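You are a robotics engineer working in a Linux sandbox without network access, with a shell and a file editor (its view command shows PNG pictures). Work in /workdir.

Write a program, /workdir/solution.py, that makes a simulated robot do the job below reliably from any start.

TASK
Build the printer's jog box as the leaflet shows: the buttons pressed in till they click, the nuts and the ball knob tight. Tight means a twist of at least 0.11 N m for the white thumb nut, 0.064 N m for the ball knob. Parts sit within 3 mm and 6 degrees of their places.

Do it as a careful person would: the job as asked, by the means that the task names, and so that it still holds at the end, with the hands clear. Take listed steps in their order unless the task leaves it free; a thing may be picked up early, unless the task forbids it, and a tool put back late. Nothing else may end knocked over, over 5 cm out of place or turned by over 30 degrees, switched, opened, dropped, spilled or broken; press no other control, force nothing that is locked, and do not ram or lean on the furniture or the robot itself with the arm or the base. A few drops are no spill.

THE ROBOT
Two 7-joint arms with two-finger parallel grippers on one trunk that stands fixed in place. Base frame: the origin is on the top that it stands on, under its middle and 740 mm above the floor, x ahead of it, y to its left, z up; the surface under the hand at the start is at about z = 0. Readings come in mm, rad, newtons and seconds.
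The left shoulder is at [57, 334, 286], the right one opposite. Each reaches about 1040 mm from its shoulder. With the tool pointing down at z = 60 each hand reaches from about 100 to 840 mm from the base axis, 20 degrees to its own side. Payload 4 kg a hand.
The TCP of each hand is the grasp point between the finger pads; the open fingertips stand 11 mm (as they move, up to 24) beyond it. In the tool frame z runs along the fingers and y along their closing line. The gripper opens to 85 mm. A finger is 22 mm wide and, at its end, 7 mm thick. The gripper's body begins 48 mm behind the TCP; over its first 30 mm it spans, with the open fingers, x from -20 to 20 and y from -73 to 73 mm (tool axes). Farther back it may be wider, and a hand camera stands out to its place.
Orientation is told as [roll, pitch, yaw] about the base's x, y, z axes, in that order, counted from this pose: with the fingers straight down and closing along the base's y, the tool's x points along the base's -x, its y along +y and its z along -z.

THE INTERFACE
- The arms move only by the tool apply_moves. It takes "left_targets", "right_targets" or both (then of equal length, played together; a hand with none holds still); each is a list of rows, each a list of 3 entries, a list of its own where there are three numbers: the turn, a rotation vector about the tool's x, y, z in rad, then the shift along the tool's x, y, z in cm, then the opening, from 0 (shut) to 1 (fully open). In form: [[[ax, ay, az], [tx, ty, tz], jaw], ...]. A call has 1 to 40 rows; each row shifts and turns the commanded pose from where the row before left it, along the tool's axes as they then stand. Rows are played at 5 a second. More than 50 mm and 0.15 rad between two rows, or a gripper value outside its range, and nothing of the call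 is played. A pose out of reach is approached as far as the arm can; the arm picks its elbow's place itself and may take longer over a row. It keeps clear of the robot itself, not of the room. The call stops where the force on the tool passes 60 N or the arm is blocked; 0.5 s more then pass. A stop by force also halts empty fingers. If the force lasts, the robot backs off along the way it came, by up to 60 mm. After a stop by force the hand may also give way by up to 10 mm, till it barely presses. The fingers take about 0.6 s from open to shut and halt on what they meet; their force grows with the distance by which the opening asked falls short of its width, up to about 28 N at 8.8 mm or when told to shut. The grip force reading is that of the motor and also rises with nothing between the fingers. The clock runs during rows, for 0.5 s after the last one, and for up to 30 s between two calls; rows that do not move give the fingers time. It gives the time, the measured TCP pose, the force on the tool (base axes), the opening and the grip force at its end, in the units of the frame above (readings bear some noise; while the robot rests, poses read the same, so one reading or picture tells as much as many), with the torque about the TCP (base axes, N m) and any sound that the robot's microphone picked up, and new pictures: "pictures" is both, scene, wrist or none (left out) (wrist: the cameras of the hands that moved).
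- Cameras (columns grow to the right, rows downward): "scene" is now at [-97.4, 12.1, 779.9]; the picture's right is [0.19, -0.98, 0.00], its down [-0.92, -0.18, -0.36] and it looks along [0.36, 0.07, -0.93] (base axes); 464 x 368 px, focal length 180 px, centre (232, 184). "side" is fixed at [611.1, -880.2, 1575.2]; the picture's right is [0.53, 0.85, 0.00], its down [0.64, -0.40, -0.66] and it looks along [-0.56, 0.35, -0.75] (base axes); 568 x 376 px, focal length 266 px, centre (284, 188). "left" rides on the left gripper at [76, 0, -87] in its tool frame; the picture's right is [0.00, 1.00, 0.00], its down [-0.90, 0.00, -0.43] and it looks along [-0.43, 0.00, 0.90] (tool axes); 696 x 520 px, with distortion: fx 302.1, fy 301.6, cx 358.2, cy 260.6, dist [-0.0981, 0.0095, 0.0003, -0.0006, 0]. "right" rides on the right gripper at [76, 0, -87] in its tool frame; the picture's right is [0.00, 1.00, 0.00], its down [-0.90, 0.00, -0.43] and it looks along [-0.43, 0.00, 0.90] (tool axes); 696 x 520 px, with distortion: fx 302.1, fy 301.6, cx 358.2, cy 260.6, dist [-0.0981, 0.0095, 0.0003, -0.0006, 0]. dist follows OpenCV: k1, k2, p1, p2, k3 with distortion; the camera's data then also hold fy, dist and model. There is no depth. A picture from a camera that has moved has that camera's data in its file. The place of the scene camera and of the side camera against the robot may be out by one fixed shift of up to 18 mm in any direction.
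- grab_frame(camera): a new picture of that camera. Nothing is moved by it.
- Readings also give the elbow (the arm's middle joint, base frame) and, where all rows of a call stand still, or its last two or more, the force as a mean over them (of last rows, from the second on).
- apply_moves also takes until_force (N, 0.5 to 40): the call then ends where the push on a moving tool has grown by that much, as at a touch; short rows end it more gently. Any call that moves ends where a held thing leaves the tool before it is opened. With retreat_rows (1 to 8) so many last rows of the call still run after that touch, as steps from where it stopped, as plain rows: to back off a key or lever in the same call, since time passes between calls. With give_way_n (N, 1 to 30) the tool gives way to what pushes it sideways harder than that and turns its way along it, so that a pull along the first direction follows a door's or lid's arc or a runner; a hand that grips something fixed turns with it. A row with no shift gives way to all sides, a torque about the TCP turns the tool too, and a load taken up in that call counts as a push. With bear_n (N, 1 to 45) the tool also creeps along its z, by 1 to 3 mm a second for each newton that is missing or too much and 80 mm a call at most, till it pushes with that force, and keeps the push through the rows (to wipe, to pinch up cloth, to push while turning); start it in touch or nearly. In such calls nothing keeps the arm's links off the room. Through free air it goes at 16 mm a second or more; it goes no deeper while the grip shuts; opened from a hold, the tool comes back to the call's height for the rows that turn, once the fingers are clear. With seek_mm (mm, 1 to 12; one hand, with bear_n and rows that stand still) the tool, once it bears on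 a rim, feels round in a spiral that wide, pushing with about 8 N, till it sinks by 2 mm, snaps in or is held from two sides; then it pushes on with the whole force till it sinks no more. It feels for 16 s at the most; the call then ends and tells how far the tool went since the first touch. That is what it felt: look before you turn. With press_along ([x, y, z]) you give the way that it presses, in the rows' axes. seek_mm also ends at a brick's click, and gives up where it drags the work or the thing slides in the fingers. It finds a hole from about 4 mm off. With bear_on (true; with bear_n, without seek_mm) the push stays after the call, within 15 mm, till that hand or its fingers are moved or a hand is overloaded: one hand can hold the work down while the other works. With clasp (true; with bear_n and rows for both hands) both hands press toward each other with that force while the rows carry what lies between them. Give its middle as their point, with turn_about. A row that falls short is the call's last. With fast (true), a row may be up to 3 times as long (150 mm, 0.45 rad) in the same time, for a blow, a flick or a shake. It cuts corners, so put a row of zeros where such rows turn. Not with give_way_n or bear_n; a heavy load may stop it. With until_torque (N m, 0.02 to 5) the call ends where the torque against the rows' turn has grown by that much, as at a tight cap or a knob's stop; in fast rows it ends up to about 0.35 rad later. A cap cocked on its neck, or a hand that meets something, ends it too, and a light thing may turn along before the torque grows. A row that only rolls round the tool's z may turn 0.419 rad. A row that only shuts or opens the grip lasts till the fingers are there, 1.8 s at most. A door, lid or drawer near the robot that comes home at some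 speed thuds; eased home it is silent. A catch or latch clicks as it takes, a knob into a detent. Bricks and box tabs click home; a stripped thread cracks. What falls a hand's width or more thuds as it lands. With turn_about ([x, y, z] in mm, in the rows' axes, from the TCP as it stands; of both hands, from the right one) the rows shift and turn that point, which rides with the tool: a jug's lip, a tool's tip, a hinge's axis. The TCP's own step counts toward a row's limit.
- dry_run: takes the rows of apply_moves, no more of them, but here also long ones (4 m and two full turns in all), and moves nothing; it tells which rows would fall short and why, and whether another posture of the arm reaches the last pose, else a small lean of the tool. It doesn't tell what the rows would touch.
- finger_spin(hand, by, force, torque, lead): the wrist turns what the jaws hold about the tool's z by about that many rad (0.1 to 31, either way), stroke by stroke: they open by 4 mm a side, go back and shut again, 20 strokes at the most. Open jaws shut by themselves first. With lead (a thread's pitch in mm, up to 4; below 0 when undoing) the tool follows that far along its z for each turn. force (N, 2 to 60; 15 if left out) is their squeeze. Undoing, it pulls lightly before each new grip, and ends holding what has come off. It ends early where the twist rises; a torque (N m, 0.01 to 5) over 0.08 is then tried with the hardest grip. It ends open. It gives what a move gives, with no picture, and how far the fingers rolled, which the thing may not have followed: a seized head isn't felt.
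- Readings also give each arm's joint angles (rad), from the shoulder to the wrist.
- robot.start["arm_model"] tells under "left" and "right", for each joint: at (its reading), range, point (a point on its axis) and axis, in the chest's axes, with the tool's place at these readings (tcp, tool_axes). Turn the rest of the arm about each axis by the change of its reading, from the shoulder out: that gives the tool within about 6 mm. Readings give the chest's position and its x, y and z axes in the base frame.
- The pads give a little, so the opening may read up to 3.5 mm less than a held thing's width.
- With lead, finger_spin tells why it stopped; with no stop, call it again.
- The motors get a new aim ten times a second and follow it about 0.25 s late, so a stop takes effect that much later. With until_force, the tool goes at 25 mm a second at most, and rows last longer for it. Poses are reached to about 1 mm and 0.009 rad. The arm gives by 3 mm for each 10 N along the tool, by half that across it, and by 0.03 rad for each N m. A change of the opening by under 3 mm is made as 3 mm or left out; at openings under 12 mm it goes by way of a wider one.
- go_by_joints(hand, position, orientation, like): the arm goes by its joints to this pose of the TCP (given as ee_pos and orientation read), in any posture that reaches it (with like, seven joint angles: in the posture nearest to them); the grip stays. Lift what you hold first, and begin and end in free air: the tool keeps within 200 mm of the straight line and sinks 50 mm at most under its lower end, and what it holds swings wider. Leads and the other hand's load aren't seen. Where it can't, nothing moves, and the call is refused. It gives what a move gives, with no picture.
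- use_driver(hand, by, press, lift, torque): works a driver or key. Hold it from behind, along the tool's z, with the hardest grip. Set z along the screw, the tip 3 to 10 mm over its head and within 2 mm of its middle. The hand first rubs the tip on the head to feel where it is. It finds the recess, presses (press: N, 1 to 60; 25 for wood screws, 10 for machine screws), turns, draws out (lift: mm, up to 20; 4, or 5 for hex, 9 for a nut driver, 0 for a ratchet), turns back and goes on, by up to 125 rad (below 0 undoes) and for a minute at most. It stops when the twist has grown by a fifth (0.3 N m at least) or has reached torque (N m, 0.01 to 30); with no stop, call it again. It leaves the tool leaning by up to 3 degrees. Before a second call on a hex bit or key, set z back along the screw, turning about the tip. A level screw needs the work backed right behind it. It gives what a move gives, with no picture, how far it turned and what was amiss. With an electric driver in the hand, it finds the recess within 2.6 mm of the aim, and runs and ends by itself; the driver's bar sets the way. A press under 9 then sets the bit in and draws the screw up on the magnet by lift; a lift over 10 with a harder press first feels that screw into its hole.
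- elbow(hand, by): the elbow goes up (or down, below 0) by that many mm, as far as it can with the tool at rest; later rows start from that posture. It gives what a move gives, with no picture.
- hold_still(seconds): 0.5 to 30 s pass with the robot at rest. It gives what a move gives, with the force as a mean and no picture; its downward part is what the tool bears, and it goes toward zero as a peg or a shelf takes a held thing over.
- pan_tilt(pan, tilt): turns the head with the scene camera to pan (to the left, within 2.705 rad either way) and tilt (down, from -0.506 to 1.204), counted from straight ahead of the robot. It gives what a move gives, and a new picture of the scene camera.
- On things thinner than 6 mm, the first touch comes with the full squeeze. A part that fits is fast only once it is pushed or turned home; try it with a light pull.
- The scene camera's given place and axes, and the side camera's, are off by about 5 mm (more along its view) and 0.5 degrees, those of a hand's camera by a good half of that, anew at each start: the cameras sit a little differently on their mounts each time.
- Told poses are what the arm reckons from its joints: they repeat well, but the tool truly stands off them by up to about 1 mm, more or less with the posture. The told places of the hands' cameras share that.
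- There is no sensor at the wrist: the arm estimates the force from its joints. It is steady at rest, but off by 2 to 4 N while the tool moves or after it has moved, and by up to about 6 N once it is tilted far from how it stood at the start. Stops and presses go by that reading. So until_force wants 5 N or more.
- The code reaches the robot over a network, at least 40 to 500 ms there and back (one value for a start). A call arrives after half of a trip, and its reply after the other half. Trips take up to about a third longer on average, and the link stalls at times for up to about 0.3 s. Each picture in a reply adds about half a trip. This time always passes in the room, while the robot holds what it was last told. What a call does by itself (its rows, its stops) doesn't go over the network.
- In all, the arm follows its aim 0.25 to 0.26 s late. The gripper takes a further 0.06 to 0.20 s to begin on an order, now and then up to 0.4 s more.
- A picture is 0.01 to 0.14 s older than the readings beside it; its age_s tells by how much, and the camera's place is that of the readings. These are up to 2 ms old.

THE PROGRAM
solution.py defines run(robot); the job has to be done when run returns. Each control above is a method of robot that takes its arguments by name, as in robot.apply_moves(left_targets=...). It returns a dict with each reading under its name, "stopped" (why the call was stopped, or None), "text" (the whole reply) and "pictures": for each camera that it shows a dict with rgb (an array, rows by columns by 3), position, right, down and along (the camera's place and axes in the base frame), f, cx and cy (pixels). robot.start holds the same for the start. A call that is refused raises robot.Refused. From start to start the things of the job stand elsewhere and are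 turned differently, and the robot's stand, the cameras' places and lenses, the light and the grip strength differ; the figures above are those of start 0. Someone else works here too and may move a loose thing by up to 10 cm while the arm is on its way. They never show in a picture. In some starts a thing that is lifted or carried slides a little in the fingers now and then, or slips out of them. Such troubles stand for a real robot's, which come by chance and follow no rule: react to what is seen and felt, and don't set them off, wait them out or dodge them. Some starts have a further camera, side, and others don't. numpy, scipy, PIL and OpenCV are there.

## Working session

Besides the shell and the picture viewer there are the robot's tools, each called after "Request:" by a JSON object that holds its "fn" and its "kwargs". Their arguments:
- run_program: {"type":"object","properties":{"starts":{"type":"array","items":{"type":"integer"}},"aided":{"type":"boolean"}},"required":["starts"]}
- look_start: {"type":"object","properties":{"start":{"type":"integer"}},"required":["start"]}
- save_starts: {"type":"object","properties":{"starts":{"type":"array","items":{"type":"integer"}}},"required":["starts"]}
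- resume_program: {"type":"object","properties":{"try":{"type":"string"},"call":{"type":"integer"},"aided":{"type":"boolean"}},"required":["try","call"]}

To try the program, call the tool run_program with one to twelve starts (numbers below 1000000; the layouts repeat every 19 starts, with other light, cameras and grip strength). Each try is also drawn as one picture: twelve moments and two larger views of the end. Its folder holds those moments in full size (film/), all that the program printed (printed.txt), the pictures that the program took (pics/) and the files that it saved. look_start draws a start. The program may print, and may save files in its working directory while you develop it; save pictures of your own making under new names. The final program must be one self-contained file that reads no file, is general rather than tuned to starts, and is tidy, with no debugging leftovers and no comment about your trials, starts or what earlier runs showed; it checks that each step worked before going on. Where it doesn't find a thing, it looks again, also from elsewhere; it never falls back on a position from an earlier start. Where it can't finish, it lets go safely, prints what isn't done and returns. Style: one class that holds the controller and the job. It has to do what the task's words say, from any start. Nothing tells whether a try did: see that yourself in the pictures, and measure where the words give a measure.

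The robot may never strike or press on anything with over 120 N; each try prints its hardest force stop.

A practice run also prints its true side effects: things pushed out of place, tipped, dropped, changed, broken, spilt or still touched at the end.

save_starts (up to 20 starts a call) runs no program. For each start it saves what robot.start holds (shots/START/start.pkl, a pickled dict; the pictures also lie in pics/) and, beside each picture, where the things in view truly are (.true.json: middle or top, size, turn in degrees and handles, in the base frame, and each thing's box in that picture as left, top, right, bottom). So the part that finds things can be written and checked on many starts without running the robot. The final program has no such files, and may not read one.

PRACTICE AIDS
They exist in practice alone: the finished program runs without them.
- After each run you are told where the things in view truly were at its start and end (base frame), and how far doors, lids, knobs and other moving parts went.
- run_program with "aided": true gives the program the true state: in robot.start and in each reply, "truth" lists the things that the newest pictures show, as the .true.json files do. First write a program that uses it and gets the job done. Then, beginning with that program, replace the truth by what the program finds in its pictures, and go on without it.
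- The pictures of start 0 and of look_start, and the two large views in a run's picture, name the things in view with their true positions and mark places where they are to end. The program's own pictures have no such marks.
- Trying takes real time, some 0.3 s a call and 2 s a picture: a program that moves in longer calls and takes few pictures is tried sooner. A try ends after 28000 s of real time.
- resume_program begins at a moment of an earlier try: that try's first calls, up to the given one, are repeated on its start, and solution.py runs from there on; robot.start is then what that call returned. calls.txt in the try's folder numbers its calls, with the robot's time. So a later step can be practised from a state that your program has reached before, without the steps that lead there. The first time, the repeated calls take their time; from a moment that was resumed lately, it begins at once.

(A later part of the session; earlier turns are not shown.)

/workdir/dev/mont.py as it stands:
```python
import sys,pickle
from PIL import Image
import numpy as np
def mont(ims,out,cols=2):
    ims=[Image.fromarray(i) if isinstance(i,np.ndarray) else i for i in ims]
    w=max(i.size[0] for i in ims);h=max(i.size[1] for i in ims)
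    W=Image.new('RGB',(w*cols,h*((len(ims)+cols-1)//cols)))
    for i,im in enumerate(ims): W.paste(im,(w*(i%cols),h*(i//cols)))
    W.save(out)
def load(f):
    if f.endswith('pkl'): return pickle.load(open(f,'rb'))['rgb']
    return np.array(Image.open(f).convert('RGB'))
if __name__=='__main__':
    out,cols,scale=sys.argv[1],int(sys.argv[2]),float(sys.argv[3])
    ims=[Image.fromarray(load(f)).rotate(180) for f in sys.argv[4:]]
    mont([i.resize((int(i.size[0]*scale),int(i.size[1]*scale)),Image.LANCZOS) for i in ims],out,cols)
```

View /tmp/a.png

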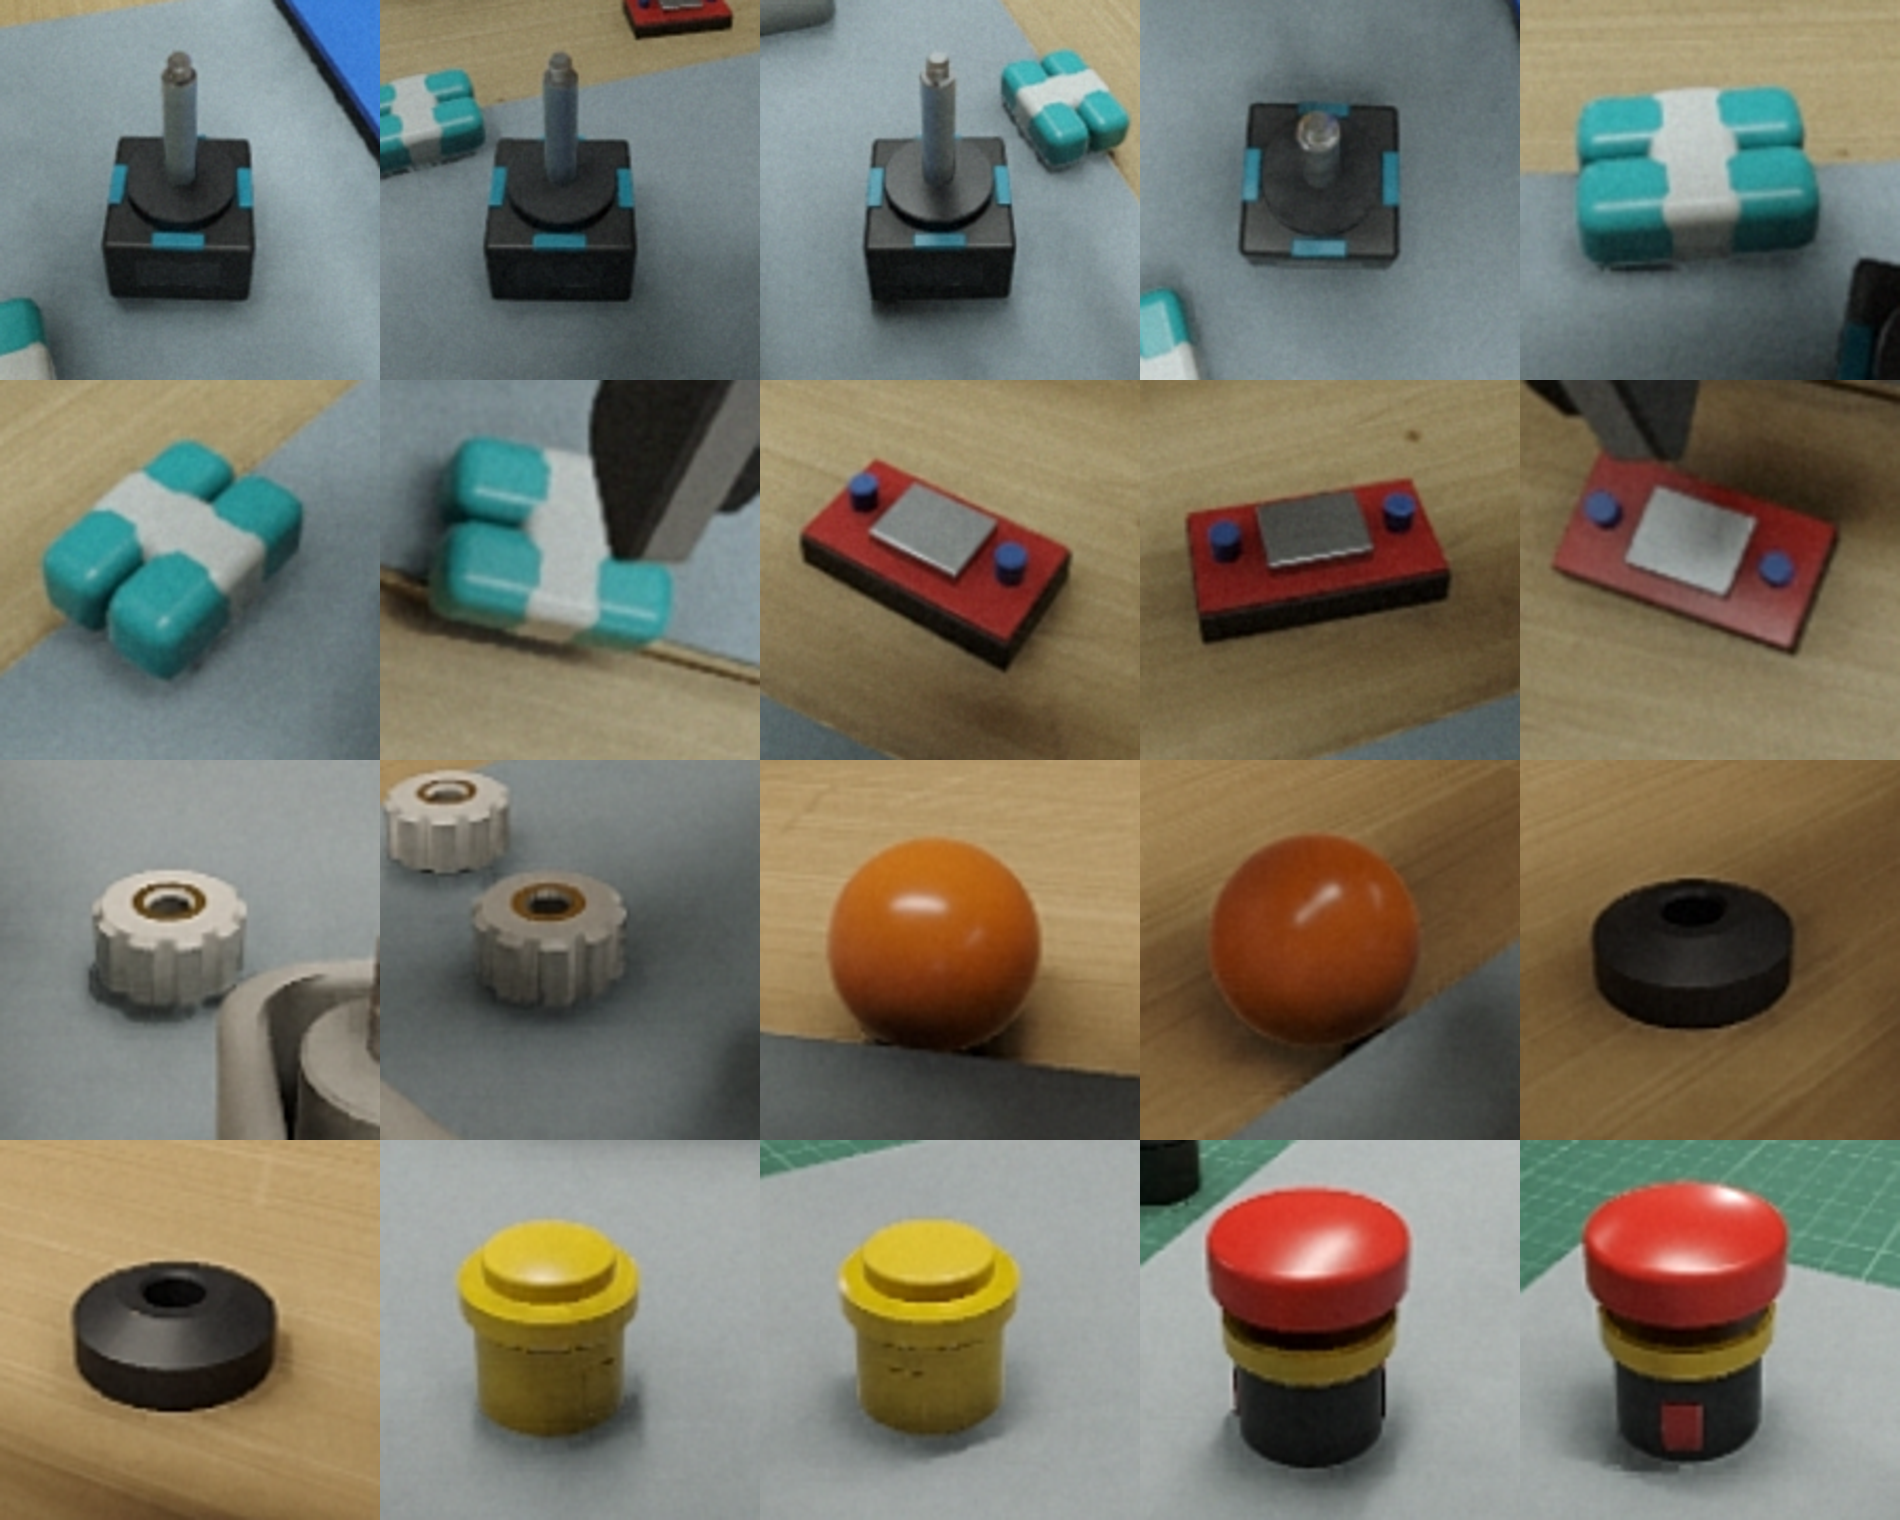

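View /tmp/b.png

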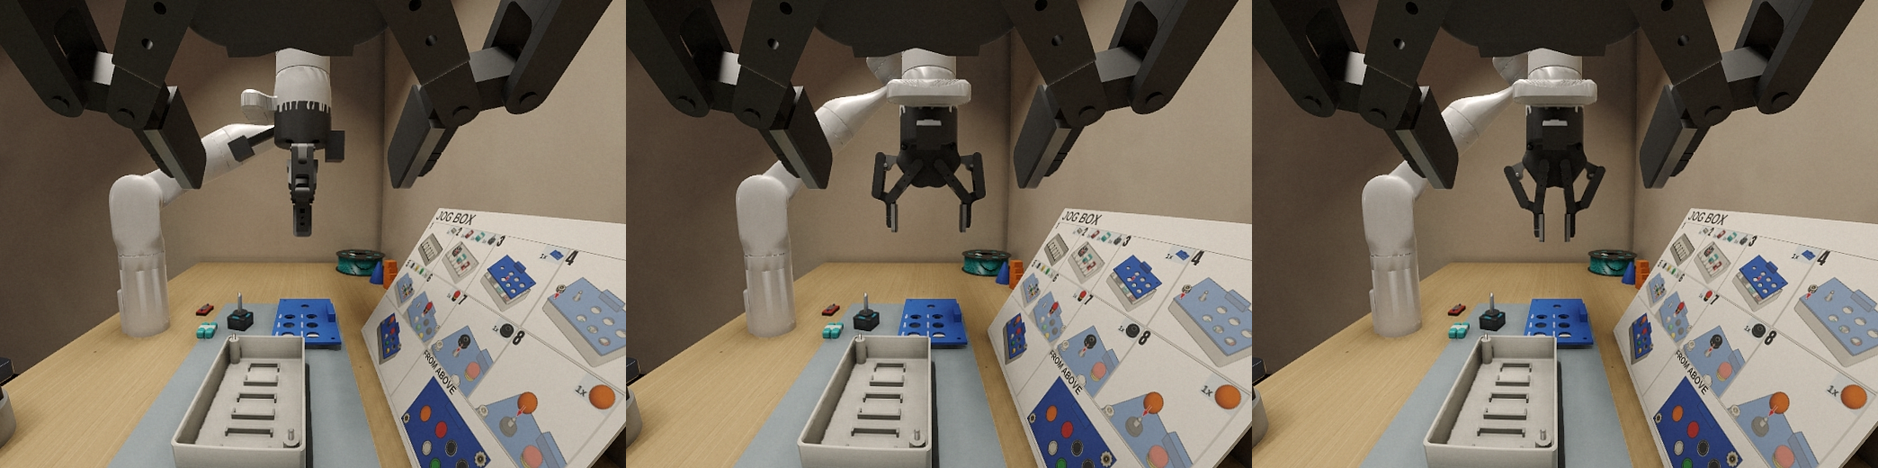

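```bash
mkdir -p /workdir/src; cd /workdir; cat > src/a_geometry.py <<'EOF'
"""Builds the printer's jog box with two arms and their hand cameras.

Lengths are in mm and angles in rad. A pose is a 4 x 4 matrix in the base frame.
"""
import itertools
from types import SimpleNamespace as Record

import cv2
import numpy as np
from scipy.spatial.transform import Rotation

X, Y, Z = np.eye(3)


# ---------------------------------------------------------------- poses

def frame(position=(0, 0, 0), axes=np.eye(3)):
    pose = np.eye(4)
    pose[:3, :3], pose[:3, 3] = axes, position
    return pose


def turn(vector):
    return Rotation.from_rotvec(vector).as_matrix()


def turn_between(before, after):
    """Rotation vector, in base axes, from one set of axes to another."""
    return Rotation.from_matrix(after[:3, :3] @ before[:3, :3].T).as_rotvec()


def carry(pose, points):
    return np.asarray(points, float) @ pose[:3, :3].T + pose[:3, 3]


def nudge(pose, shift=(0, 0, 0), spin=(0, 0, 0)):
    """The pose shifted, and turned about its own origin, in base axes."""
    return frame(pose[:3, 3] + shift, turn(spin) @ pose[:3, :3])


def invert(pose):
    return frame(-pose[:3, :3].T @ pose[:3, 3], pose[:3, :3].T)


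def norm(vectors):
    return np.linalg.norm(vectors, axis=-1)


def unit(vectors):
    return vectors / np.maximum(norm(vectors), 1e-9)[..., None]


def wrap(angle, period=2 * np.pi):
    return (angle + period / 2) % period - period / 2


def heading(vector):
    return np.arctan2(vector[1], vector[0])


def angle_between(a, b):
    return np.arccos(np.clip(unit(a) @ unit(b), -1, 1))


def swing(a, b):
    """Shortest rotation vector that takes direction a to direction b."""
    axis = np.cross(a, b)
    return unit(axis if norm(axis) > 1e-9 else np.cross(a, [0.6, 0.8, 0.1])) * angle_between(a, b)


# ---------------------------------------------------------------- shapes

def loft(rings, paint, at=(0, 0, 0), drawn=True):
    """A convex solid through stacked, anticlockwise rings of points."""
    rings = np.asarray(rings, float) + at
    ahead = np.roll(rings, -1, axis=1)
    sides = unit(np.cross(ahead[1:] - rings[:-1], rings[1:] - ahead[:-1]))
    cap = np.broadcast_to(Z, rings[:1].shape)
    faces = np.concatenate([-cap, sides, cap])
    edges = [np.concatenate([a.reshape(-1, 3), b.reshape(-1, 3)]) for a, b in (
        (rings, rings[:-1]), (ahead, rings[1:]),
        (faces[:-1], sides), (faces[1:], np.roll(sides, 1, axis=1)))]
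    normals = np.concatenate([[-Z, Z], sides.reshape(-1, 3)])
    anchors = np.concatenate([[rings[0, 0], rings[-1, 0]], rings[:-1].reshape(-1, 3)])
    return Record(edges=np.stack(edges, 1)[:len(edges[0]) * drawn], paint=paint,
                  planes=np.c_[normals, -(normals * anchors).sum(1)], corners=rings.reshape(-1, 3))


def circle(radius, z, count=32):
    angles = np.arange(count) * 2 * np.pi / count
    return np.c_[radius * np.cos(angles), radius * np.sin(angles), np.full(count, z)]


def oblong(half_x, half_y, z, radius=0.0):
    if not radius:
        return np.array([[half_x, half_y, z], [-half_x, half_y, z], [-half_x, -half_y, z], [half_x, -half_y, z]])
    angles = (np.arange(4)[:, None] + np.linspace(0, 1, 4)) * np.pi / 2
    arcs = radius * np.stack([np.cos(angles), np.sin(angles), 0 * angles], -1)
    return (oblong(half_x - radius, half_y - radius, z)[:, None] + arcs).reshape(-1, 3)


def lathe(profile, paint, at=(0, 0, 0), count=32):
    return loft([circle(radius, z, count) for radius, z in profile], paint, at)


def block(half_x, half_y, low, high, paint, at=(0, 0, 0), drawn=True):
    return loft([oblong(half_x, half_y, low), oblong(half_x, half_y, high)], paint, at, drawn)


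def pillow(half_x, half_y, low, high, radius, paint, at=(0, 0, 0)):
    """A block with all its edges rounded."""
    steps = [(radius * (1 - np.sin(a)), radius * (1 - np.cos(a))) for a in np.linspace(0.2, np.pi / 2, 4)]
    levels = [(d, low + h) for d, h in steps] + [(d, high - h) for d, h in steps[::-1]]
    return loft([oblong(half_x - d, half_y - d, z, radius - d) for d, z in levels], paint, at)


def mark(ring, at=(0, 0, 0), facing=Z):
    """A closed line on a flat face."""
    ring = ring + at
    normal = np.broadcast_to(facing, ring.shape)
    return np.stack([ring, np.roll(ring, -1, axis=0), normal, normal], 1)


def shape(solids, marks=()):
    """Edges are stored as rows of: start, end, and the normals of the two faces that meet there."""
    edges = np.concatenate([solid.edges for solid in solids] + list(marks))
    bend = (edges[:, 2] * edges[:, 3]).sum(1)
    painted = np.arange(len(edges)) >= len(edges) - sum(map(len, marks))
    return Record(solids=solids, edges=edges, sharp=(bend < 0.75) | painted,
                  corners=np.concatenate([solid.corners for solid in solids]))


def ray_depths(solids, starts, ways, inset=0.0):
    """For each solid and ray, where the ray enters and leaves it; it misses if it leaves first."""
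    enter, leave = [], []
    for solid in solids:
        height = starts @ solid.planes[:, :3].T + solid.planes[:, 3] + inset
        slope = ways @ solid.planes[:, :3].T
        cross = -height / np.where(abs(slope) < 1e-9, 1e-9, slope)
        enter.append(np.where(slope < -1e-9, cross, -np.inf).max(1))
        leave.append(np.where(slope >= -1e-9, cross, np.inf).min(1))
    return np.array(enter), np.array(leave)
EOF
cat > src/c_fitting.py <<'EOF'


# ---------------------------------------------------------------- fitting shapes to pictures

def project(view, points):
    local = (points - view.pose[:3, 3]) @ view.pose[:3, :3]
    flat = np.clip(local[..., :2] / np.maximum(local[..., 2:], 1.0), -1.6, 1.6)
    x, y = flat[..., 0], flat[..., 1]
    k1, k2, p1, p2, k3 = view.dist
    r = x * x + y * y
    radial = 1 + r * (k1 + r * (k2 + r * k3))
    bent = np.stack([x * radial + 2 * p1 * x * y + p2 * (r + 2 * x * x),
                     y * radial + p1 * (r + 2 * y * y) + 2 * p2 * x * y], -1)
    return bent * view.focal + view.centre


def rays(view, pixels):
    matrix = np.array([[view.focal[0], 0, view.centre[0]], [0, view.focal[1], view.centre[1]], [0, 0, 1]])
    flat = cv2.undistortPoints(np.reshape(pixels, (-1, 1, 2)).astype(float), matrix, view.dist)[:, 0]
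    return unit(np.c_[flat, np.ones(len(flat))] @ view.pose[:3, :3].T)


def sample(image, pixels):
    """Values of an image at any array of pixel places; 0 outside it."""
    flat = pixels.reshape(-1, 2).astype(np.float32)
    grid = np.concatenate([flat, np.zeros((256 - len(flat) % 256, 2), np.float32)]).reshape(-1, 256, 2)
    values = cv2.remap(image, grid, None, cv2.INTER_LINEAR)
    return values.reshape(-1, *image.shape[2:])[:len(flat)].reshape(*pixels.shape[:-1], *image.shape[2:])


def edge_points(body, pose, which, part):
    start, end = body.edges[which, 0], body.edges[which, 1]
    return carry(pose, start + (end - start) * part[:, None])


def contour(body, pose, view, most=260):
    """Points on the edges of a body that show in a view, with their outward normals in the picture."""
    eye = carry(invert(pose), view.pose[:3, 3])
    start, end, one, other = body.edges.transpose(1, 0, 2)
    sight = eye - start
    front = (one * sight).sum(1) > 0, (other * sight).sum(1) > 0
    shown = (front[0] != front[1]) | (body.sharp & front[0])
    length = shown * norm(np.cross(end - start, unit(sight))) / norm(sight) * view.focal[0]
    total = np.cumsum(length)
    stops = np.arange(0.7, total[-1], max(1.5, total[-1] / most))
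    which = np.searchsorted(total, stops)
    part = 1 - (total[which] - stops) / length[which]
    local = edge_points(body, np.eye(4), which, part)
    sight = unit(eye - local)
    outward = unit(np.cross((end - start)[which], sight))
    outward *= np.where((outward * (one + other)[which]).sum(1) < 0, -1, 1)[:, None]
    enter, leave = ray_depths(body.solids, local, sight, inset=0.1)
    seen = ~((enter < leave) & (leave > 0)).any(0)
    enter, leave = ray_depths(body.solids, local + 0.5 * outward, sight)
    outer = ~(enter < leave).any(0)
    points = carry(pose, local)
    pixels = project(view, points)
    tangent = unit(project(view, carry(pose, local + 0.1 * unit(end - start)[which])) - pixels)
    normal = tangent[:, ::-1] * [1, -1]
    aside = project(view, carry(pose, local + outward)) - pixels
    normal *= np.where((normal * aside).sum(1) < 0, -1, 1)[:, None]
    due = int(seen.sum())
    seen &= sample(view.clear, pixels) > 0.99
    for blocker, blocker_pose in view.blockers:
        if blocker is not body:
            behind = carry(invert(blocker_pose), points)
            way = unit(carry(invert(blocker_pose), view.pose[:3, 3]) - behind)
            enter, leave = ray_depths(blocker.solids, behind, way, inset=0.1)
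            seen &= ~((enter < leave) & (leave > 1.5)).any(0)
    return Record(which=which[seen], part=part[seen], pixels=pixels[seen], normal=normal[seen],
                  outer=outer[seen], due=due)


def edge_profiles(view, line, reach):
    """Strength of the picture's edges along each normal, at half-pixel steps."""
    steps = np.arange(-reach - 1.5, reach + 1.6, 0.5)
    tangent = line.normal[:, ::-1] * [1, -1]
    places = line.pixels[:, None] + steps[:, None] * line.normal[:, None]
    colour = sum(sample(view.tones, places + side * tangent[:, None]) for side in (-1.2, 0, 1.2)) / 3
    return steps[1:-1], norm(colour[:, 2:] - colour[:, :-2])


def nearest_edges(view, line, reach):
    """Offset to the likeliest edge along each normal, and a weight for it."""
    steps, strength = edge_profiles(view, line, reach)
    left, middle, right = strength[:, :-2], strength[:, 1:-1], strength[:, 2:]
    merit = (middle >= left) * (middle > right) * np.minimum(middle, 0.1 + 0.2 * middle)
    merit *= np.exp(-0.5 * (steps[1:-1] / (0.6 * reach)) ** 2)
    best = np.arange(len(merit)), merit.argmax(1)
    left, middle, right = left[best], middle[best], right[best]
    offset = steps[1:-1][best[1]] + 0.25 * (right - left) / np.maximum(2 * middle - left - right, 1e-6)
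    weight = (merit[best] > 0) * middle ** 2 / (middle ** 2 + 0.05 ** 2)
    return np.where(weight > 0, offset, 0), weight


def fit(scene, spread, reaches, start=None, most=260):
    """Finds the numbers for which the edges of scene(numbers) lie on those in the pictures.

    scene gives a list of (body, pose, view); spread is how far each number may be from zero.
    """
    spread = np.asarray(spread, float)
    numbers = np.zeros(len(spread)) if start is None else np.array(start, float)
    for reach in reaches:
        items = scene(numbers)
        lines = [contour(*item, most) for item in items]
        found = [nearest_edges(item[2], line, reach) for item, line in zip(items, lines)]
        offset, weight = (np.concatenate(column) for column in zip(*found))
        weight *= np.concatenate([np.where(line.outer, 1.0, 0.6) for line in lines])
        slopes = []
        for step in np.diag(spread * 1e-3):
            moved = [project(view, edge_points(body, pose, line.which, line.part)) - line.pixels
                     for (body, pose, view), line in zip(scene(numbers + step), lines)]
            slopes.append(np.concatenate([(m * line.normal).sum(1) for m, line in zip(moved, lines)]) * 1e3)
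        slopes, change = np.array(slopes).T, np.zeros(len(spread))
        for _ in range(5):
            trust = 0.5 * weight / (1 + ((offset - slopes @ change) / (0.3 * reach)) ** 2) ** 2
            change = np.linalg.solve(slopes.T * trust @ slopes + np.eye(len(spread)),
                                     slopes.T @ (trust * offset) - numbers / spread)
        numbers += change * spread
    return numbers
EOF
cat > dev/vis.py <<'EOF'
import sys,pickle,os
sys.path.insert(0,os.path.dirname(__file__))
from mont import *
for _f in ['a_geometry','c_fitting']: exec(open('/workdir/src/'+_f+'.py').read())
def tones(rgb):
    t=np.log(cv2.GaussianBlur(rgb.astype(np.float32),(0,0),0.7)+30)
    return (t@np.array([[.3,.6,.1],[.9,-.9,0],[.35,.35,-.7]],np.float32).T)
def mkview(f,mount=np.zeros(6)):
    d=pickle.load(open(f,'rb')); R=np.c_[d['right'],d['down'],d['along']]; R=Rotation.from_matrix(R).as_matrix()
    clear=np.zeros(d['rgb'].shape[:2],np.float32); clear[4:-4,4:-4]=1
    cv2.fillPoly(clear,[np.array([[0,390],[150,360],[205,305],[275,305],[275,430],[460,430],[460,305],[530,305],[580,360],[696,390],[696,520],[0,520]])],0)
    v=Record(d=d,rgb=d['rgb'],told=frame(d['position'],R),focal=np.array([d['f'],d['fy']]),centre=np.array([d['cx'],d['cy']]),dist=np.array(d['dist']),tones=tones(d['rgb']),clear=clear,blockers=[],tool=frame(*d['tool']))
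    return mounted(v,mount)
def mounted(v,m):
    w=Record(**vars(v)); w.pose=v.told@frame(m[:3],turn(m[3:6]))
    if len(m)>6: w.focal=v.focal*(1+m[6]); w.centre=v.centre+m[7:9]; w.dist=v.dist+[m[9],0,0,0,0]
    return w
def draw(items,size=450,pad=1.25,full=False):
    v=items[0][2]; lines=[contour(*it,most=500) for it in items]
    P=np.concatenate([project(v,carry(it[1],it[0].corners)) for it in items]); c=(P.min(0)+P.max(0))/2; r=(P.max(0)-P.min(0)).max()/2*pad
    k=size/(2*r); M=np.array([[-k,0,size/2+k*c[0]],[0,-k,size/2+k*c[1]]])
    im=cv2.warpAffine(v.rgb,M,(size,size),flags=cv2.INTER_CUBIC)
    for l in lines:
        for p,o in zip(l.pixels,l.outer):
            q=M@[*p,1]; cv2.circle(im,(int(q[0]*16),int(q[1]*16)),12,(255,0,255) if o else (0,255,0),-1,cv2.LINE_AA,4)
    return im
def resid(it,reach=2):
    l=contour(*it); o,w=nearest_edges(it[2],l,reach); g=w>0.5
    return len(o),round(g.mean(),2),round(float(np.median(abs(o[g]))),2)
EOF
cat > dev/m1.py <<'EOF'
from vis import *
D='/workdir/runs/004_start0/'
def panel(g):
    hs=[(0,60+g[0],10+g[1])]+[(x,y,12.5+g[2]) for x in (14+g[3],-34+g[4]) for y in (0+g[5],-41+g[6],-82+g[7])]+[(51+g[8],-96+g[9],3.7+g[10]),(-51-g[8],96-g[9],3.7+g[10])]
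    return shape([block(65+g[11],110+g[12],0,5,'b'),block(6+g[13],25+g[14],5,25,'b',at=(58+g[15],0,0))],[mark(circle(r,5),(x,y,0)) for x,y,r in hs])
vs=[mkview(D+f'cal{i}.pkl') for i in range(16)]
for v in vs[:6]: print(np.round((invert(v.tool)@v.told)[:3,3],2),np.round(Rotation.from_matrix((invert(v.tool)@v.told)[:3,:3]).as_rotvec(),4))
P0=panel(np.zeros(16))
def pp(x): return frame([407+x[0],350+x[1],20+x[2]],turn([0,0,x[3]]))
use=[v for i,v in enumerate(vs) if i%4 in(1,2)]
x=fit(lambda x:[(P0,pp(x[6:]),mounted(v,x[:6])) for v in use],[3,3,3,.006,.006,.006,1,1,.3,.01],[12,10,8,6,4,3,2,2],most=500)
print(np.round(x,4))
def sc(x):
    P=panel(x[10:]); return [(P,pp(x[6:10]),mounted(v,x[:6])) for v in use]
x=fit(sc,[3,3,3,.006,.006,.006,1,1,.3,.01]+[2]*11+[.1,.1,2,2,2],[3,2,2,1.5,1.5],start=np.r_[x,np.zeros(16)],most=600)
print(np.round(x[:10],4),np.round(x[10:],2)); print([resid(i) for i in sc(x)])
np.save('/tmp/mL.npy',x[:6])
mont([draw([i],900,1.05) for i in sc(x)[:4:3]],'/tmp/a.png',2)
EOF
cd dev; time python3 m1.py
```

```text
[ 76.    -0.25 -86.7 ] [-0.35   -0.3512  1.5416]
[ 75.8   -0.32 -86.9 ] [-0.3515 -0.3501  1.5426]
[ 75.63  -0.25 -87.15] [-0.3488 -0.3497  1.5419]
[ 75.72  -0.3  -86.97] [-0.3508 -0.3499  1.5422]
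[ 75.9    0.31 -86.8 ] [-0.3508 -0.3488  1.5435]
[ 75.49   0.12 -87.05] [-0.3498 -0.3478  1.5427]
[-2.2504e+00 -3.0757e+00 -1.6111e+00  1.4000e-03 -7.0000e-04 -1.0000e-04
  2.4830e-01  7.7000e-02  0.0000e+00  3.1000e-03]
[-2.3986e+00 -3.0196e+00 -1.2943e+00  1.8000e-03 -4.0000e-04  4.0000e-04
  2.6620e-01 -5.2000e-03  3.3000e-03  2.6000e-03] [ 0.15 -0.28 -0.31  0.18  0.22  0.11  0.11  0.16  0.18 -0.12 -0.79 -0.03
 -0.08 -0.98  0.03 -0.96]
[(251, np.float64(0.89), 0.28), (251, np.float64(0.96), 0.24), (238, np.float64(0.85), 0.27), (222, np.float64(0.91), 0.2), (238, np.float64(0.85), 0.36), (230, np.float64(0.96), 0.31), (232, np.float64(0.9), 0.26), (219, np.float64(0.94), 0.38)]
real	0m2.949s
user	0m2.197s
sys	0m0.264s
```

View /tmp/a.png

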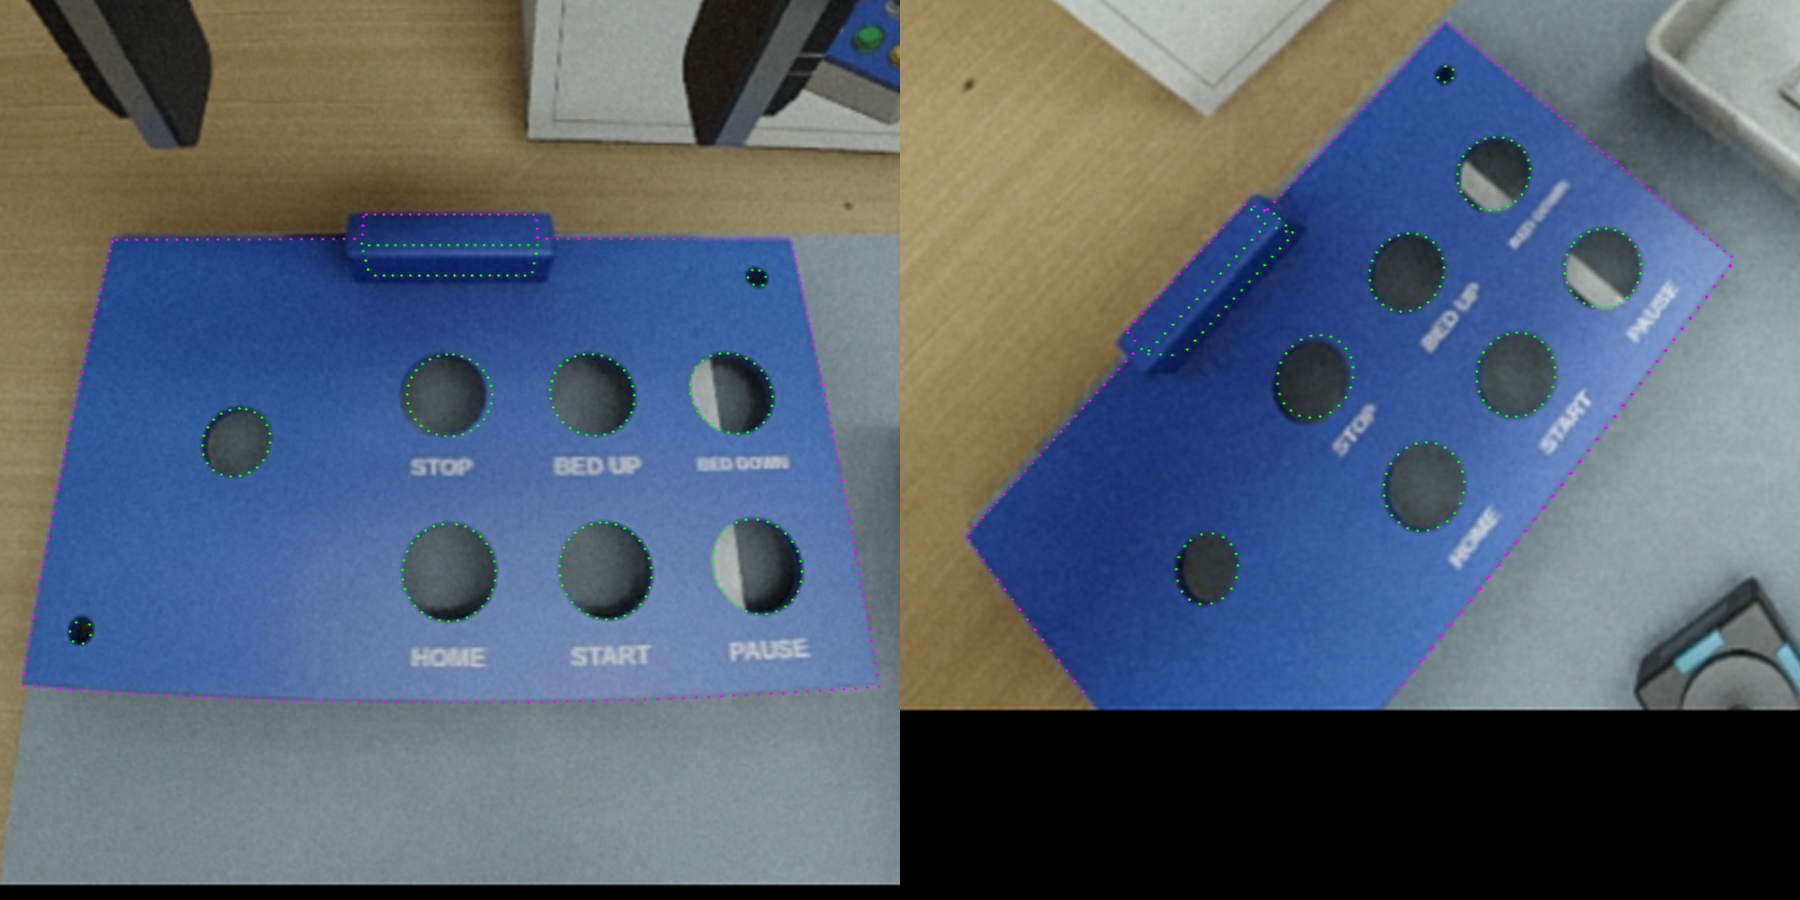

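```bash
cd /workdir/dev; cat >> vis.py <<'EOF'
def ortho(v,c,z,hx,hy,res=0.25,grid=10):
    Xs,Ys=np.meshgrid(np.arange(hx,-hx-1e-6,-res),np.arange(hy,-hy-1e-6,-res),indexing='ij')
    uv=project(v,np.stack([Xs+c[0],Ys+c[1],Xs*0+z],-1)).astype(np.float32)
    im=cv2.remap(v.rgb,uv[...,0],uv[...,1],cv2.INTER_CUBIC)
    if grid:
        for x in range(-int(hx//grid)*grid,int(hx)+1,grid):
            for y in range(-int(hy//grid)*grid,int(hy)+1,grid):
                cv2.circle(im,(int((hy-y)/res),int((hx-x)/res)),2 if x and y else 3,(255,0,0) if x and y else (0,0,255),-1)
    return im
EOF
cat > m2.py <<'EOF'
from vis import *
D='/workdir/runs/004_start0/'; m=np.load('/tmp/mL.npy')
a=ortho(mkview(D+'cal0.pkl',m),(340,100),20,35,95,0.125); b=ortho(mkview(D+'cal8.pkl',m),(340,100),54,70,119,0.156)
mont([a,b],'/tmp/a.png',1)
EOF
python3 m2.py
```

```text
(no output)
```

View /tmp/a.png

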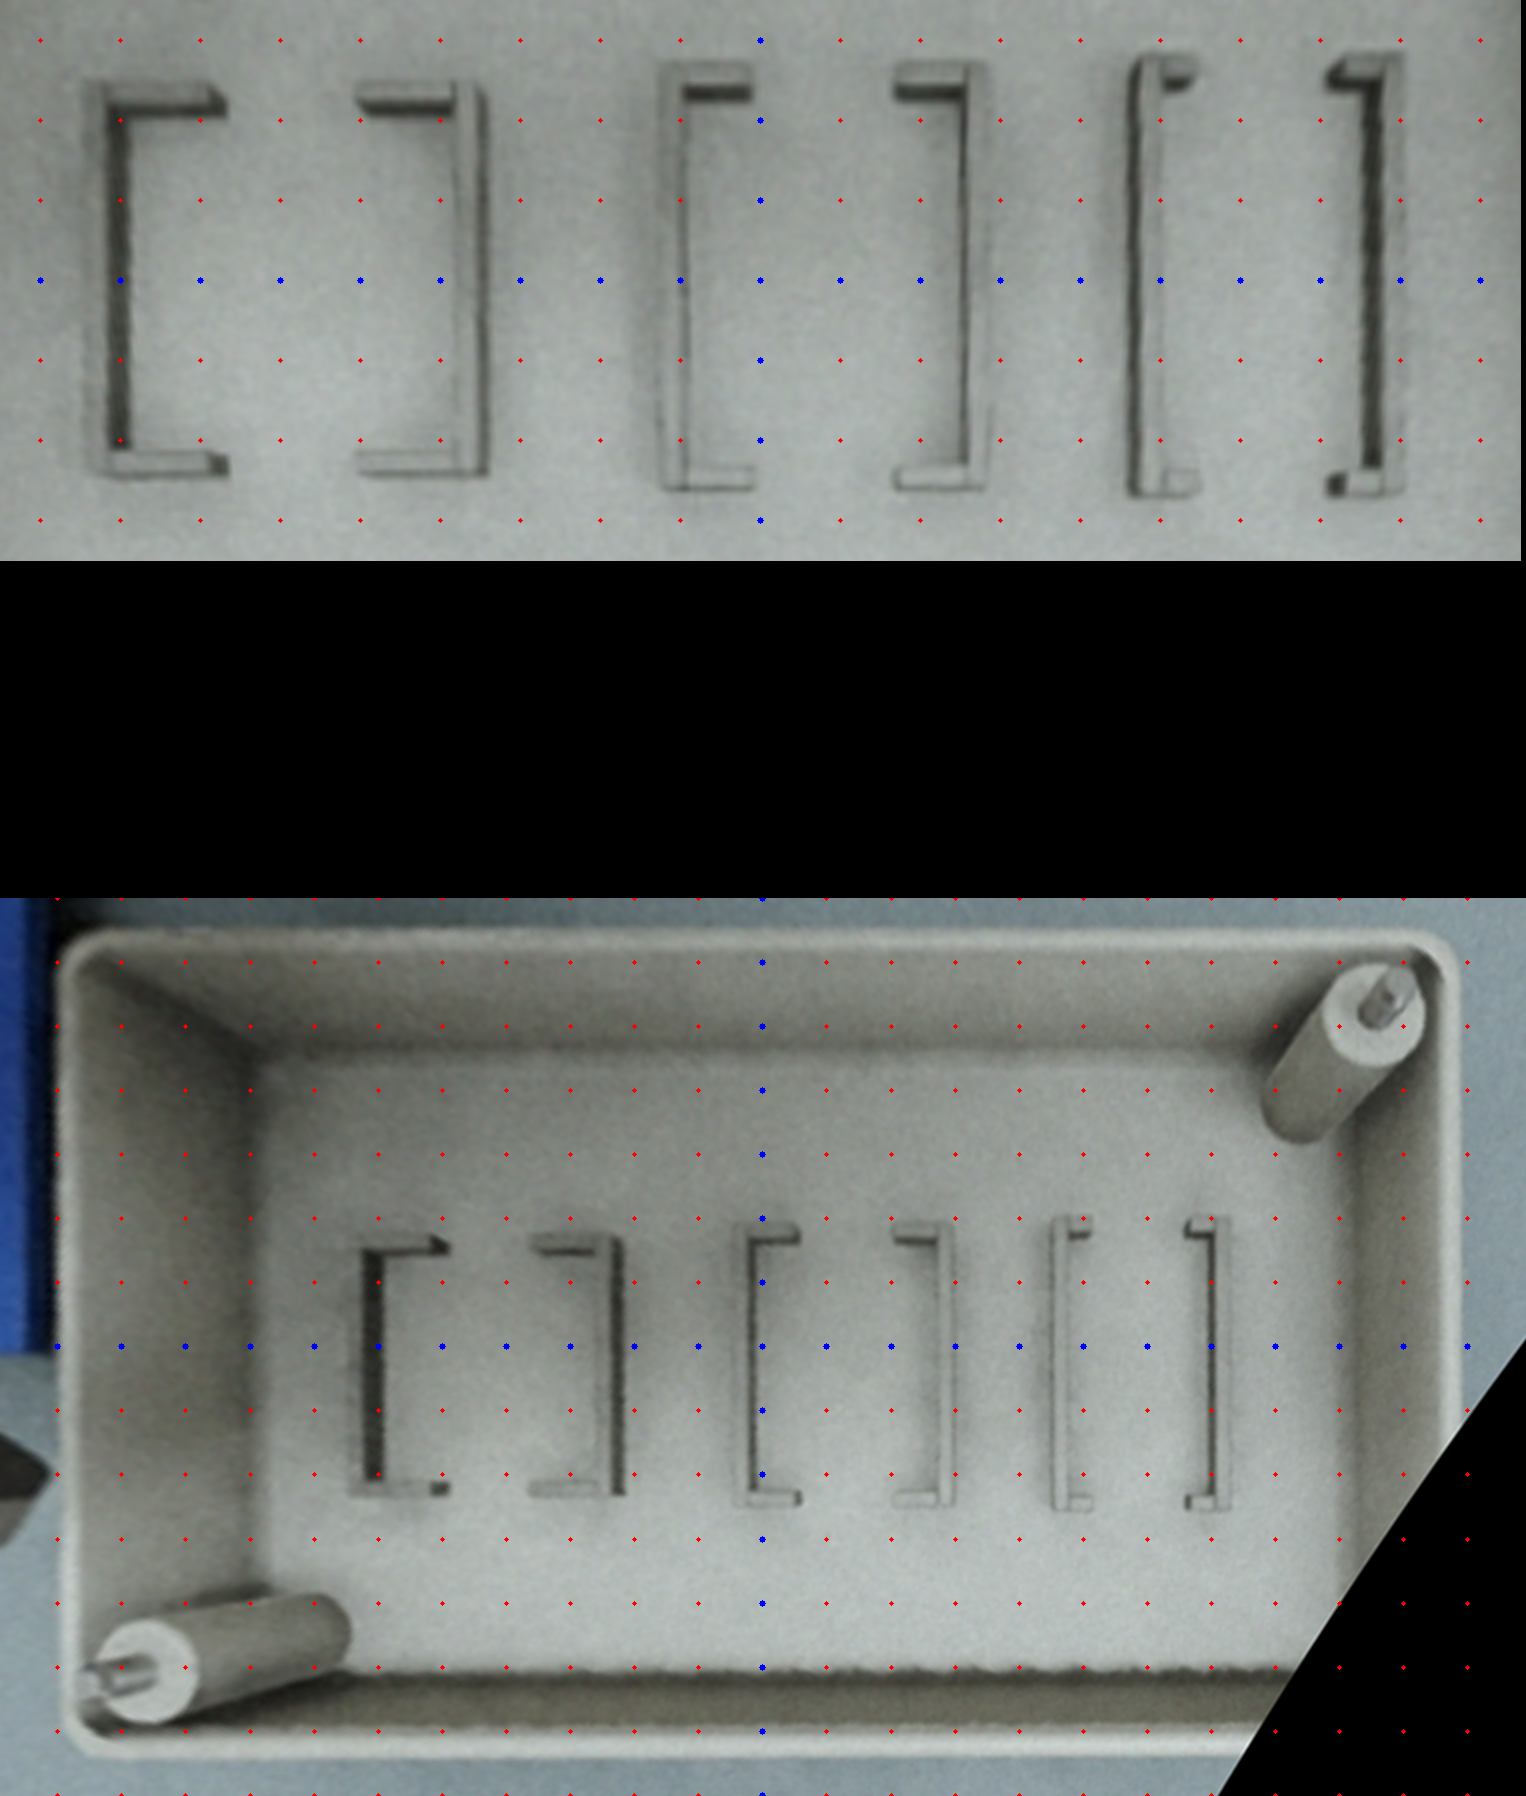

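```bash
cd /workdir/dev; cat > m3.py <<'EOF'
from vis import *
D='/workdir/runs/004_start0/'; mL=np.load('/tmp/mL.npy')
def case(g):
    H=46+g[0]; S=[]
    for s in (-1,1):
        S+=[block(1.5+g[1],103,4,H,'w',(s*(63.5+g[2]),0,0)),block(58,1.5+g[1],4,H,'w',(0,s*(108.5+g[3]),0))]
        S+=[lathe([(8+g[4],4),(8+g[4],H)],'w',(s*(51+g[5]),-s*(96+g[6]),0),20),lathe([(3+g[7],H),(3+g[7],56),(2,57)],'m',(s*(51+g[5]),-s*(96+g[6]),0),12)]
        for k,(y,hx,hy) in enumerate([(60,21,21),(-8,23,17),(-64,24,13)]):
            y+=g[8+k]; c=0.7+g[11]; t=1.5+g[12]; T=12+g[13]
            S.append(block(hx+c+2*t,t,4+g[14],T,'w',(0,y+s*(hy+c+t),0)))
            for u in (-1,1): S.append(block(t,(hy+c-9)/2,4+g[14],T,'w',(s*(hx+c+t),y+u*(hy+c+9)/2,0)))
    S.append(block(64,109,0,3.9+g[14],'w',drawn=False))
    return shape(S)
C0=case(np.zeros(15))
def pp(x): return frame([340+x[0],100+x[1],8+x[2]],turn([0,0,x[3]]))
use=[mkview(D+f'cal{i}.pkl') for i in range(16) if i%4 in (0,3)]
x=fit(lambda x:[(C0,pp(x[6:]),mounted(v,x[:6]+mL)) for v in use],[.5,.5,.5,.002,.002,.002,1,1,.3,.01],[3,2,2,1.5],most=500)
print('L',np.round(x,4))
def sc(x):
    P=case(x[10:]); return [(P,pp(x[6:10]),mounted(v,x[:6]+mL)) for v in use]
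x=fit(sc,[.5,.5,.5,.002,.002,.002,1,1,.3,.01]+[1]*15,[2,1.5,1.5],start=np.r_[x,np.zeros(15)],most=900)
print(np.round(x[:10],4),np.round(x[10:],2)); print([resid(i) for i in sc(x)])
ims=[draw([sc(x)[2]],900,1.05)]
use=[mkview(D+f'calr{i}.pkl') for i in range(12)]
x=fit(lambda x:[(C0,pp(x[6:]),mounted(v,x[:6])) for v in use],[3,3,3,.006,.006,.006,1,1,.3,.01],[12,10,8,6,4,3,2,2,1.5,1.5],most=500)
print('R',np.round(x,4)); np.save('/tmp/mR.npy',x[:6]); its=[(C0,pp(x[6:]),mounted(v,x[:6])) for v in use]; print([resid(i) for i in its])
mont(ims+[draw([its[3]],900,1.05)],'/tmp/a.png',2)
EOF
time python3 m3.py
cat > m4.py <<'EOF'
from vis import *
D='/workdir/runs/004_start0/'; mL=np.load('/tmp/mL.npy'); mR=np.load('/tmp/mR.npy')
def joy(g): return shape([block(21+g[0],21+g[0],0,30+g[1],'k'),lathe([(16+g[2],30+g[1]),(16+g[2],34+g[3])],'k'),lathe([(4.5+g[4],34+g[3]),(4.5+g[4],72+g[5])],'m',count=16),lathe([(3+g[6],72+g[5]),(3+g[6],78+g[7])],'m',count=16)]+[block(*((2+g[8],7+g[9]) if a else (7+g[9],2+g[8])),30+g[1],31+g[1],'c',at=(a*(18.5+g[10]),b*(18.5+g[10]),0)) for a,b in [(1,0),(-1,0),(0,1),(0,-1)]])
def bat(g): return shape([pillow(23+g[0],8.5+g[1],0,17+g[2],4+g[3],'t',(0,s*(8.5+g[4]),0)) for s in (-1,1)])
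def rad(g): return shape([block(24+g[0],13+g[1],0,10+g[2],'r'),block(10+g[3],9+g[4],10+g[2],13+g[5],'m')]+[lathe([(2.7+g[6],10+g[2]),(2.7+g[6],14+g[7])],'b',(s*(17+g[8]),0,0),12) for s in (-1,1)])
def nut(g): return shape([lathe([(11.8+g[0],0),(11.8+g[0],14+g[1])],'w')],[mark(circle(6+g[2],14+g[1])),mark(circle(3.3+g[3],14+g[1]))])
def ball(g): return shape([lathe([((17+g[0])*np.cos(a),13.5+g[1]+(17+g[0])*np.sin(a)) for a in np.linspace(-0.92,1.45,16)],'o')])
def col(g): return shape([lathe([(16+g[0],0),(16+g[0],8+g[1]),(8+g[2],12+g[3])],'k')],[mark(circle(5.2+g[4],12+g[3])),mark(circle(16+g[0],8+g[1]))])
def but(g): return shape([lathe([(12+g[0],0),(12+g[0],20+g[1])],'y'),lathe([(14+g[2],20+g[1]),(14+g[2],24+g[3])],'y'),lathe([(10.3+g[4],24+g[3]),(10.3+g[4],27.5+g[5]),(6,28.3+g[5])],'y')])
def stop(g): return shape([lathe([(12+g[0],0),(12+g[0],20+g[1])],'k'),lathe([(14+g[2],20+g[1]),(14+g[2],24+g[3])],'y'),lathe([(12,24+g[3]),(12,30+g[4])],'k'),lathe([(15.5+g[5],30+g[4]),(15.5+g[5],38+g[6]),(9,40+g[6])],'r')])
ims=[]
for name,mk,n,c,yaw,files,m in [('joy',joy,11,(267,335,8),73,['joy0','joy1','joy2','joyt0','joyt1','joyt2'],mL),('bat',bat,5,(206,297,8),-177+90,['bat0','bat1','bat3','joy2'],mL),('rad',rad,9,(155,425,0),-7+90,['rad0','rad1','rad3'],mL),
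  ('nut',nut,4,(408,-74,8),0,['nut0','nut1','nut2'],mR),('ball',ball,2,(501,-203,0),0,['ball0','ball1','ball2'],mR),('col',col,5,(462,-331,0),0,['col0','col1','col2'],mR),('but',but,6,(293,-135,8),0,['yel0','yel1','yel2'],mR),('stop',stop,7,(254,-218,8),0,['stop0','stop1','stop2'],mR)]:
    vs=[mkview(D+f+'.pkl',m) for f in files]
    def sc(x):
        S=mk(x[4:]); return [(S,frame(np.array(c)+x[:3],turn([0,0,np.radians(yaw)+x[3]])),v) for v in vs]
    x=fit(sc,[1,1,.1,.02]+[1.5]*n,[5,4,3,2,2,1.5,1.5],most=500)
    print(name,np.round(x[:4],2),np.round(x[4:],2),[resid(i)[2] for i in sc(x)])
    ims+=[draw([sc(x)[i]],380) for i in (0,1)]
mont(ims,'/tmp/b.png',4)
EOF
time python3 m4.py
```

```text
L [ 1.197e-01  1.622e-01 -4.046e-01  0.000e+00 -1.000e-04 -2.000e-04
  7.055e-01  2.994e-01 -2.387e-01  3.200e-03]
[ 1.674e-01  9.400e-02  7.500e-03  7.000e-04  0.000e+00 -3.000e-04
  7.161e-01  4.127e-01 -5.650e-02  3.200e-03] [-0.62  0.28 -0.38 -0.25  0.24  0.07  0.22 -0.24  0.04 -0.12 -0.23  0.02
 -0.01 -0.35  0.85]
[(209, np.float64(0.8), 0.31), (216, np.float64(0.74), 0.31), (183, np.float64(0.7), 0.21), (205, np.float64(0.78), 0.18), (193, np.float64(0.79), 0.32), (202, np.float64(0.83), 0.3), (185, np.float64(0.74), 0.29), (196, np.float64(0.77), 0.32)]
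R [-3.4317e+00  4.3400e-02 -2.7997e+00  1.0000e-03  2.8000e-03  5.0000e-04
  1.0320e-01 -2.5120e-01 -2.7200e-02  2.9000e-03]
[(250, np.float64(0.77), 0.52), (250, np.float64(0.9), 0.47), (242, np.float64(0.77), 0.46), (229, np.float64(0.83), 0.47), (255, np.float64(0.82), 0.41), (234, np.float64(0.9), 0.53), (218, np.float64(0.83), 0.37), (251, np.float64(0.83), 0.45), (228, np.float64(0.85), 0.36), (225, np.float64(0.81), 0.54), (252, np.float64(0.83), 0.46), (232, np.float64(0.79), 0.52)]
joy [ 0.43  0.18 -0.01  0.  ] [-0.64 -2.15  0.09 -0.26 -0.15  0.26 -0.33 -0.76 -0.07  0.06  0.03] [0.54, 0.56, 0.6, 0.43, 0.5, 0.49]
bat [0.36 0.17 0.01 0.  ] [-0.61 -0.24  0.    1.25 -0.2 ] [0.3, 0.2, 0.46, 0.43]
rad [-0.2  -0.17  0.04  0.01] [-0.33 -0.41 -1.29  0.13 -0.44  0.18  0.21  1.02  0.02] [0.21, 0.22, 0.49]
nut [-0.05 -0.5   0.   -0.  ] [ 0.32 -0.62 -0.51 -0.17] [0.23, 0.4, 0.38]
ball [ 0.43 -0.74  0.01 -0.  ] [-0.36  1.66] [0.14, 0.16, 1.03]
col [ 0.35 -1.01  0.02 -0.  ] [-0.01  0.29  0.   -0.25 -0.46] [0.19, 0.42, 0.17]
but [ 0.1   0.07  0.01 -0.  ] [-0.47 -1.1   0.14 -0.9  -0.29 -0.45] [0.28, 0.33, 0.29]
stop [ 0.19 -0.36  0.   -0.  ] [-0.7  -1.55 -0.32 -0.54 -1.06 -0.29 -0.59] [0.28, 0.69, 0.31]
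real	0m4.100s
user	0m3.743s
sys	0m0.178s

real	0m3.997s
user	0m3.061s
sys	0m0.143s
```

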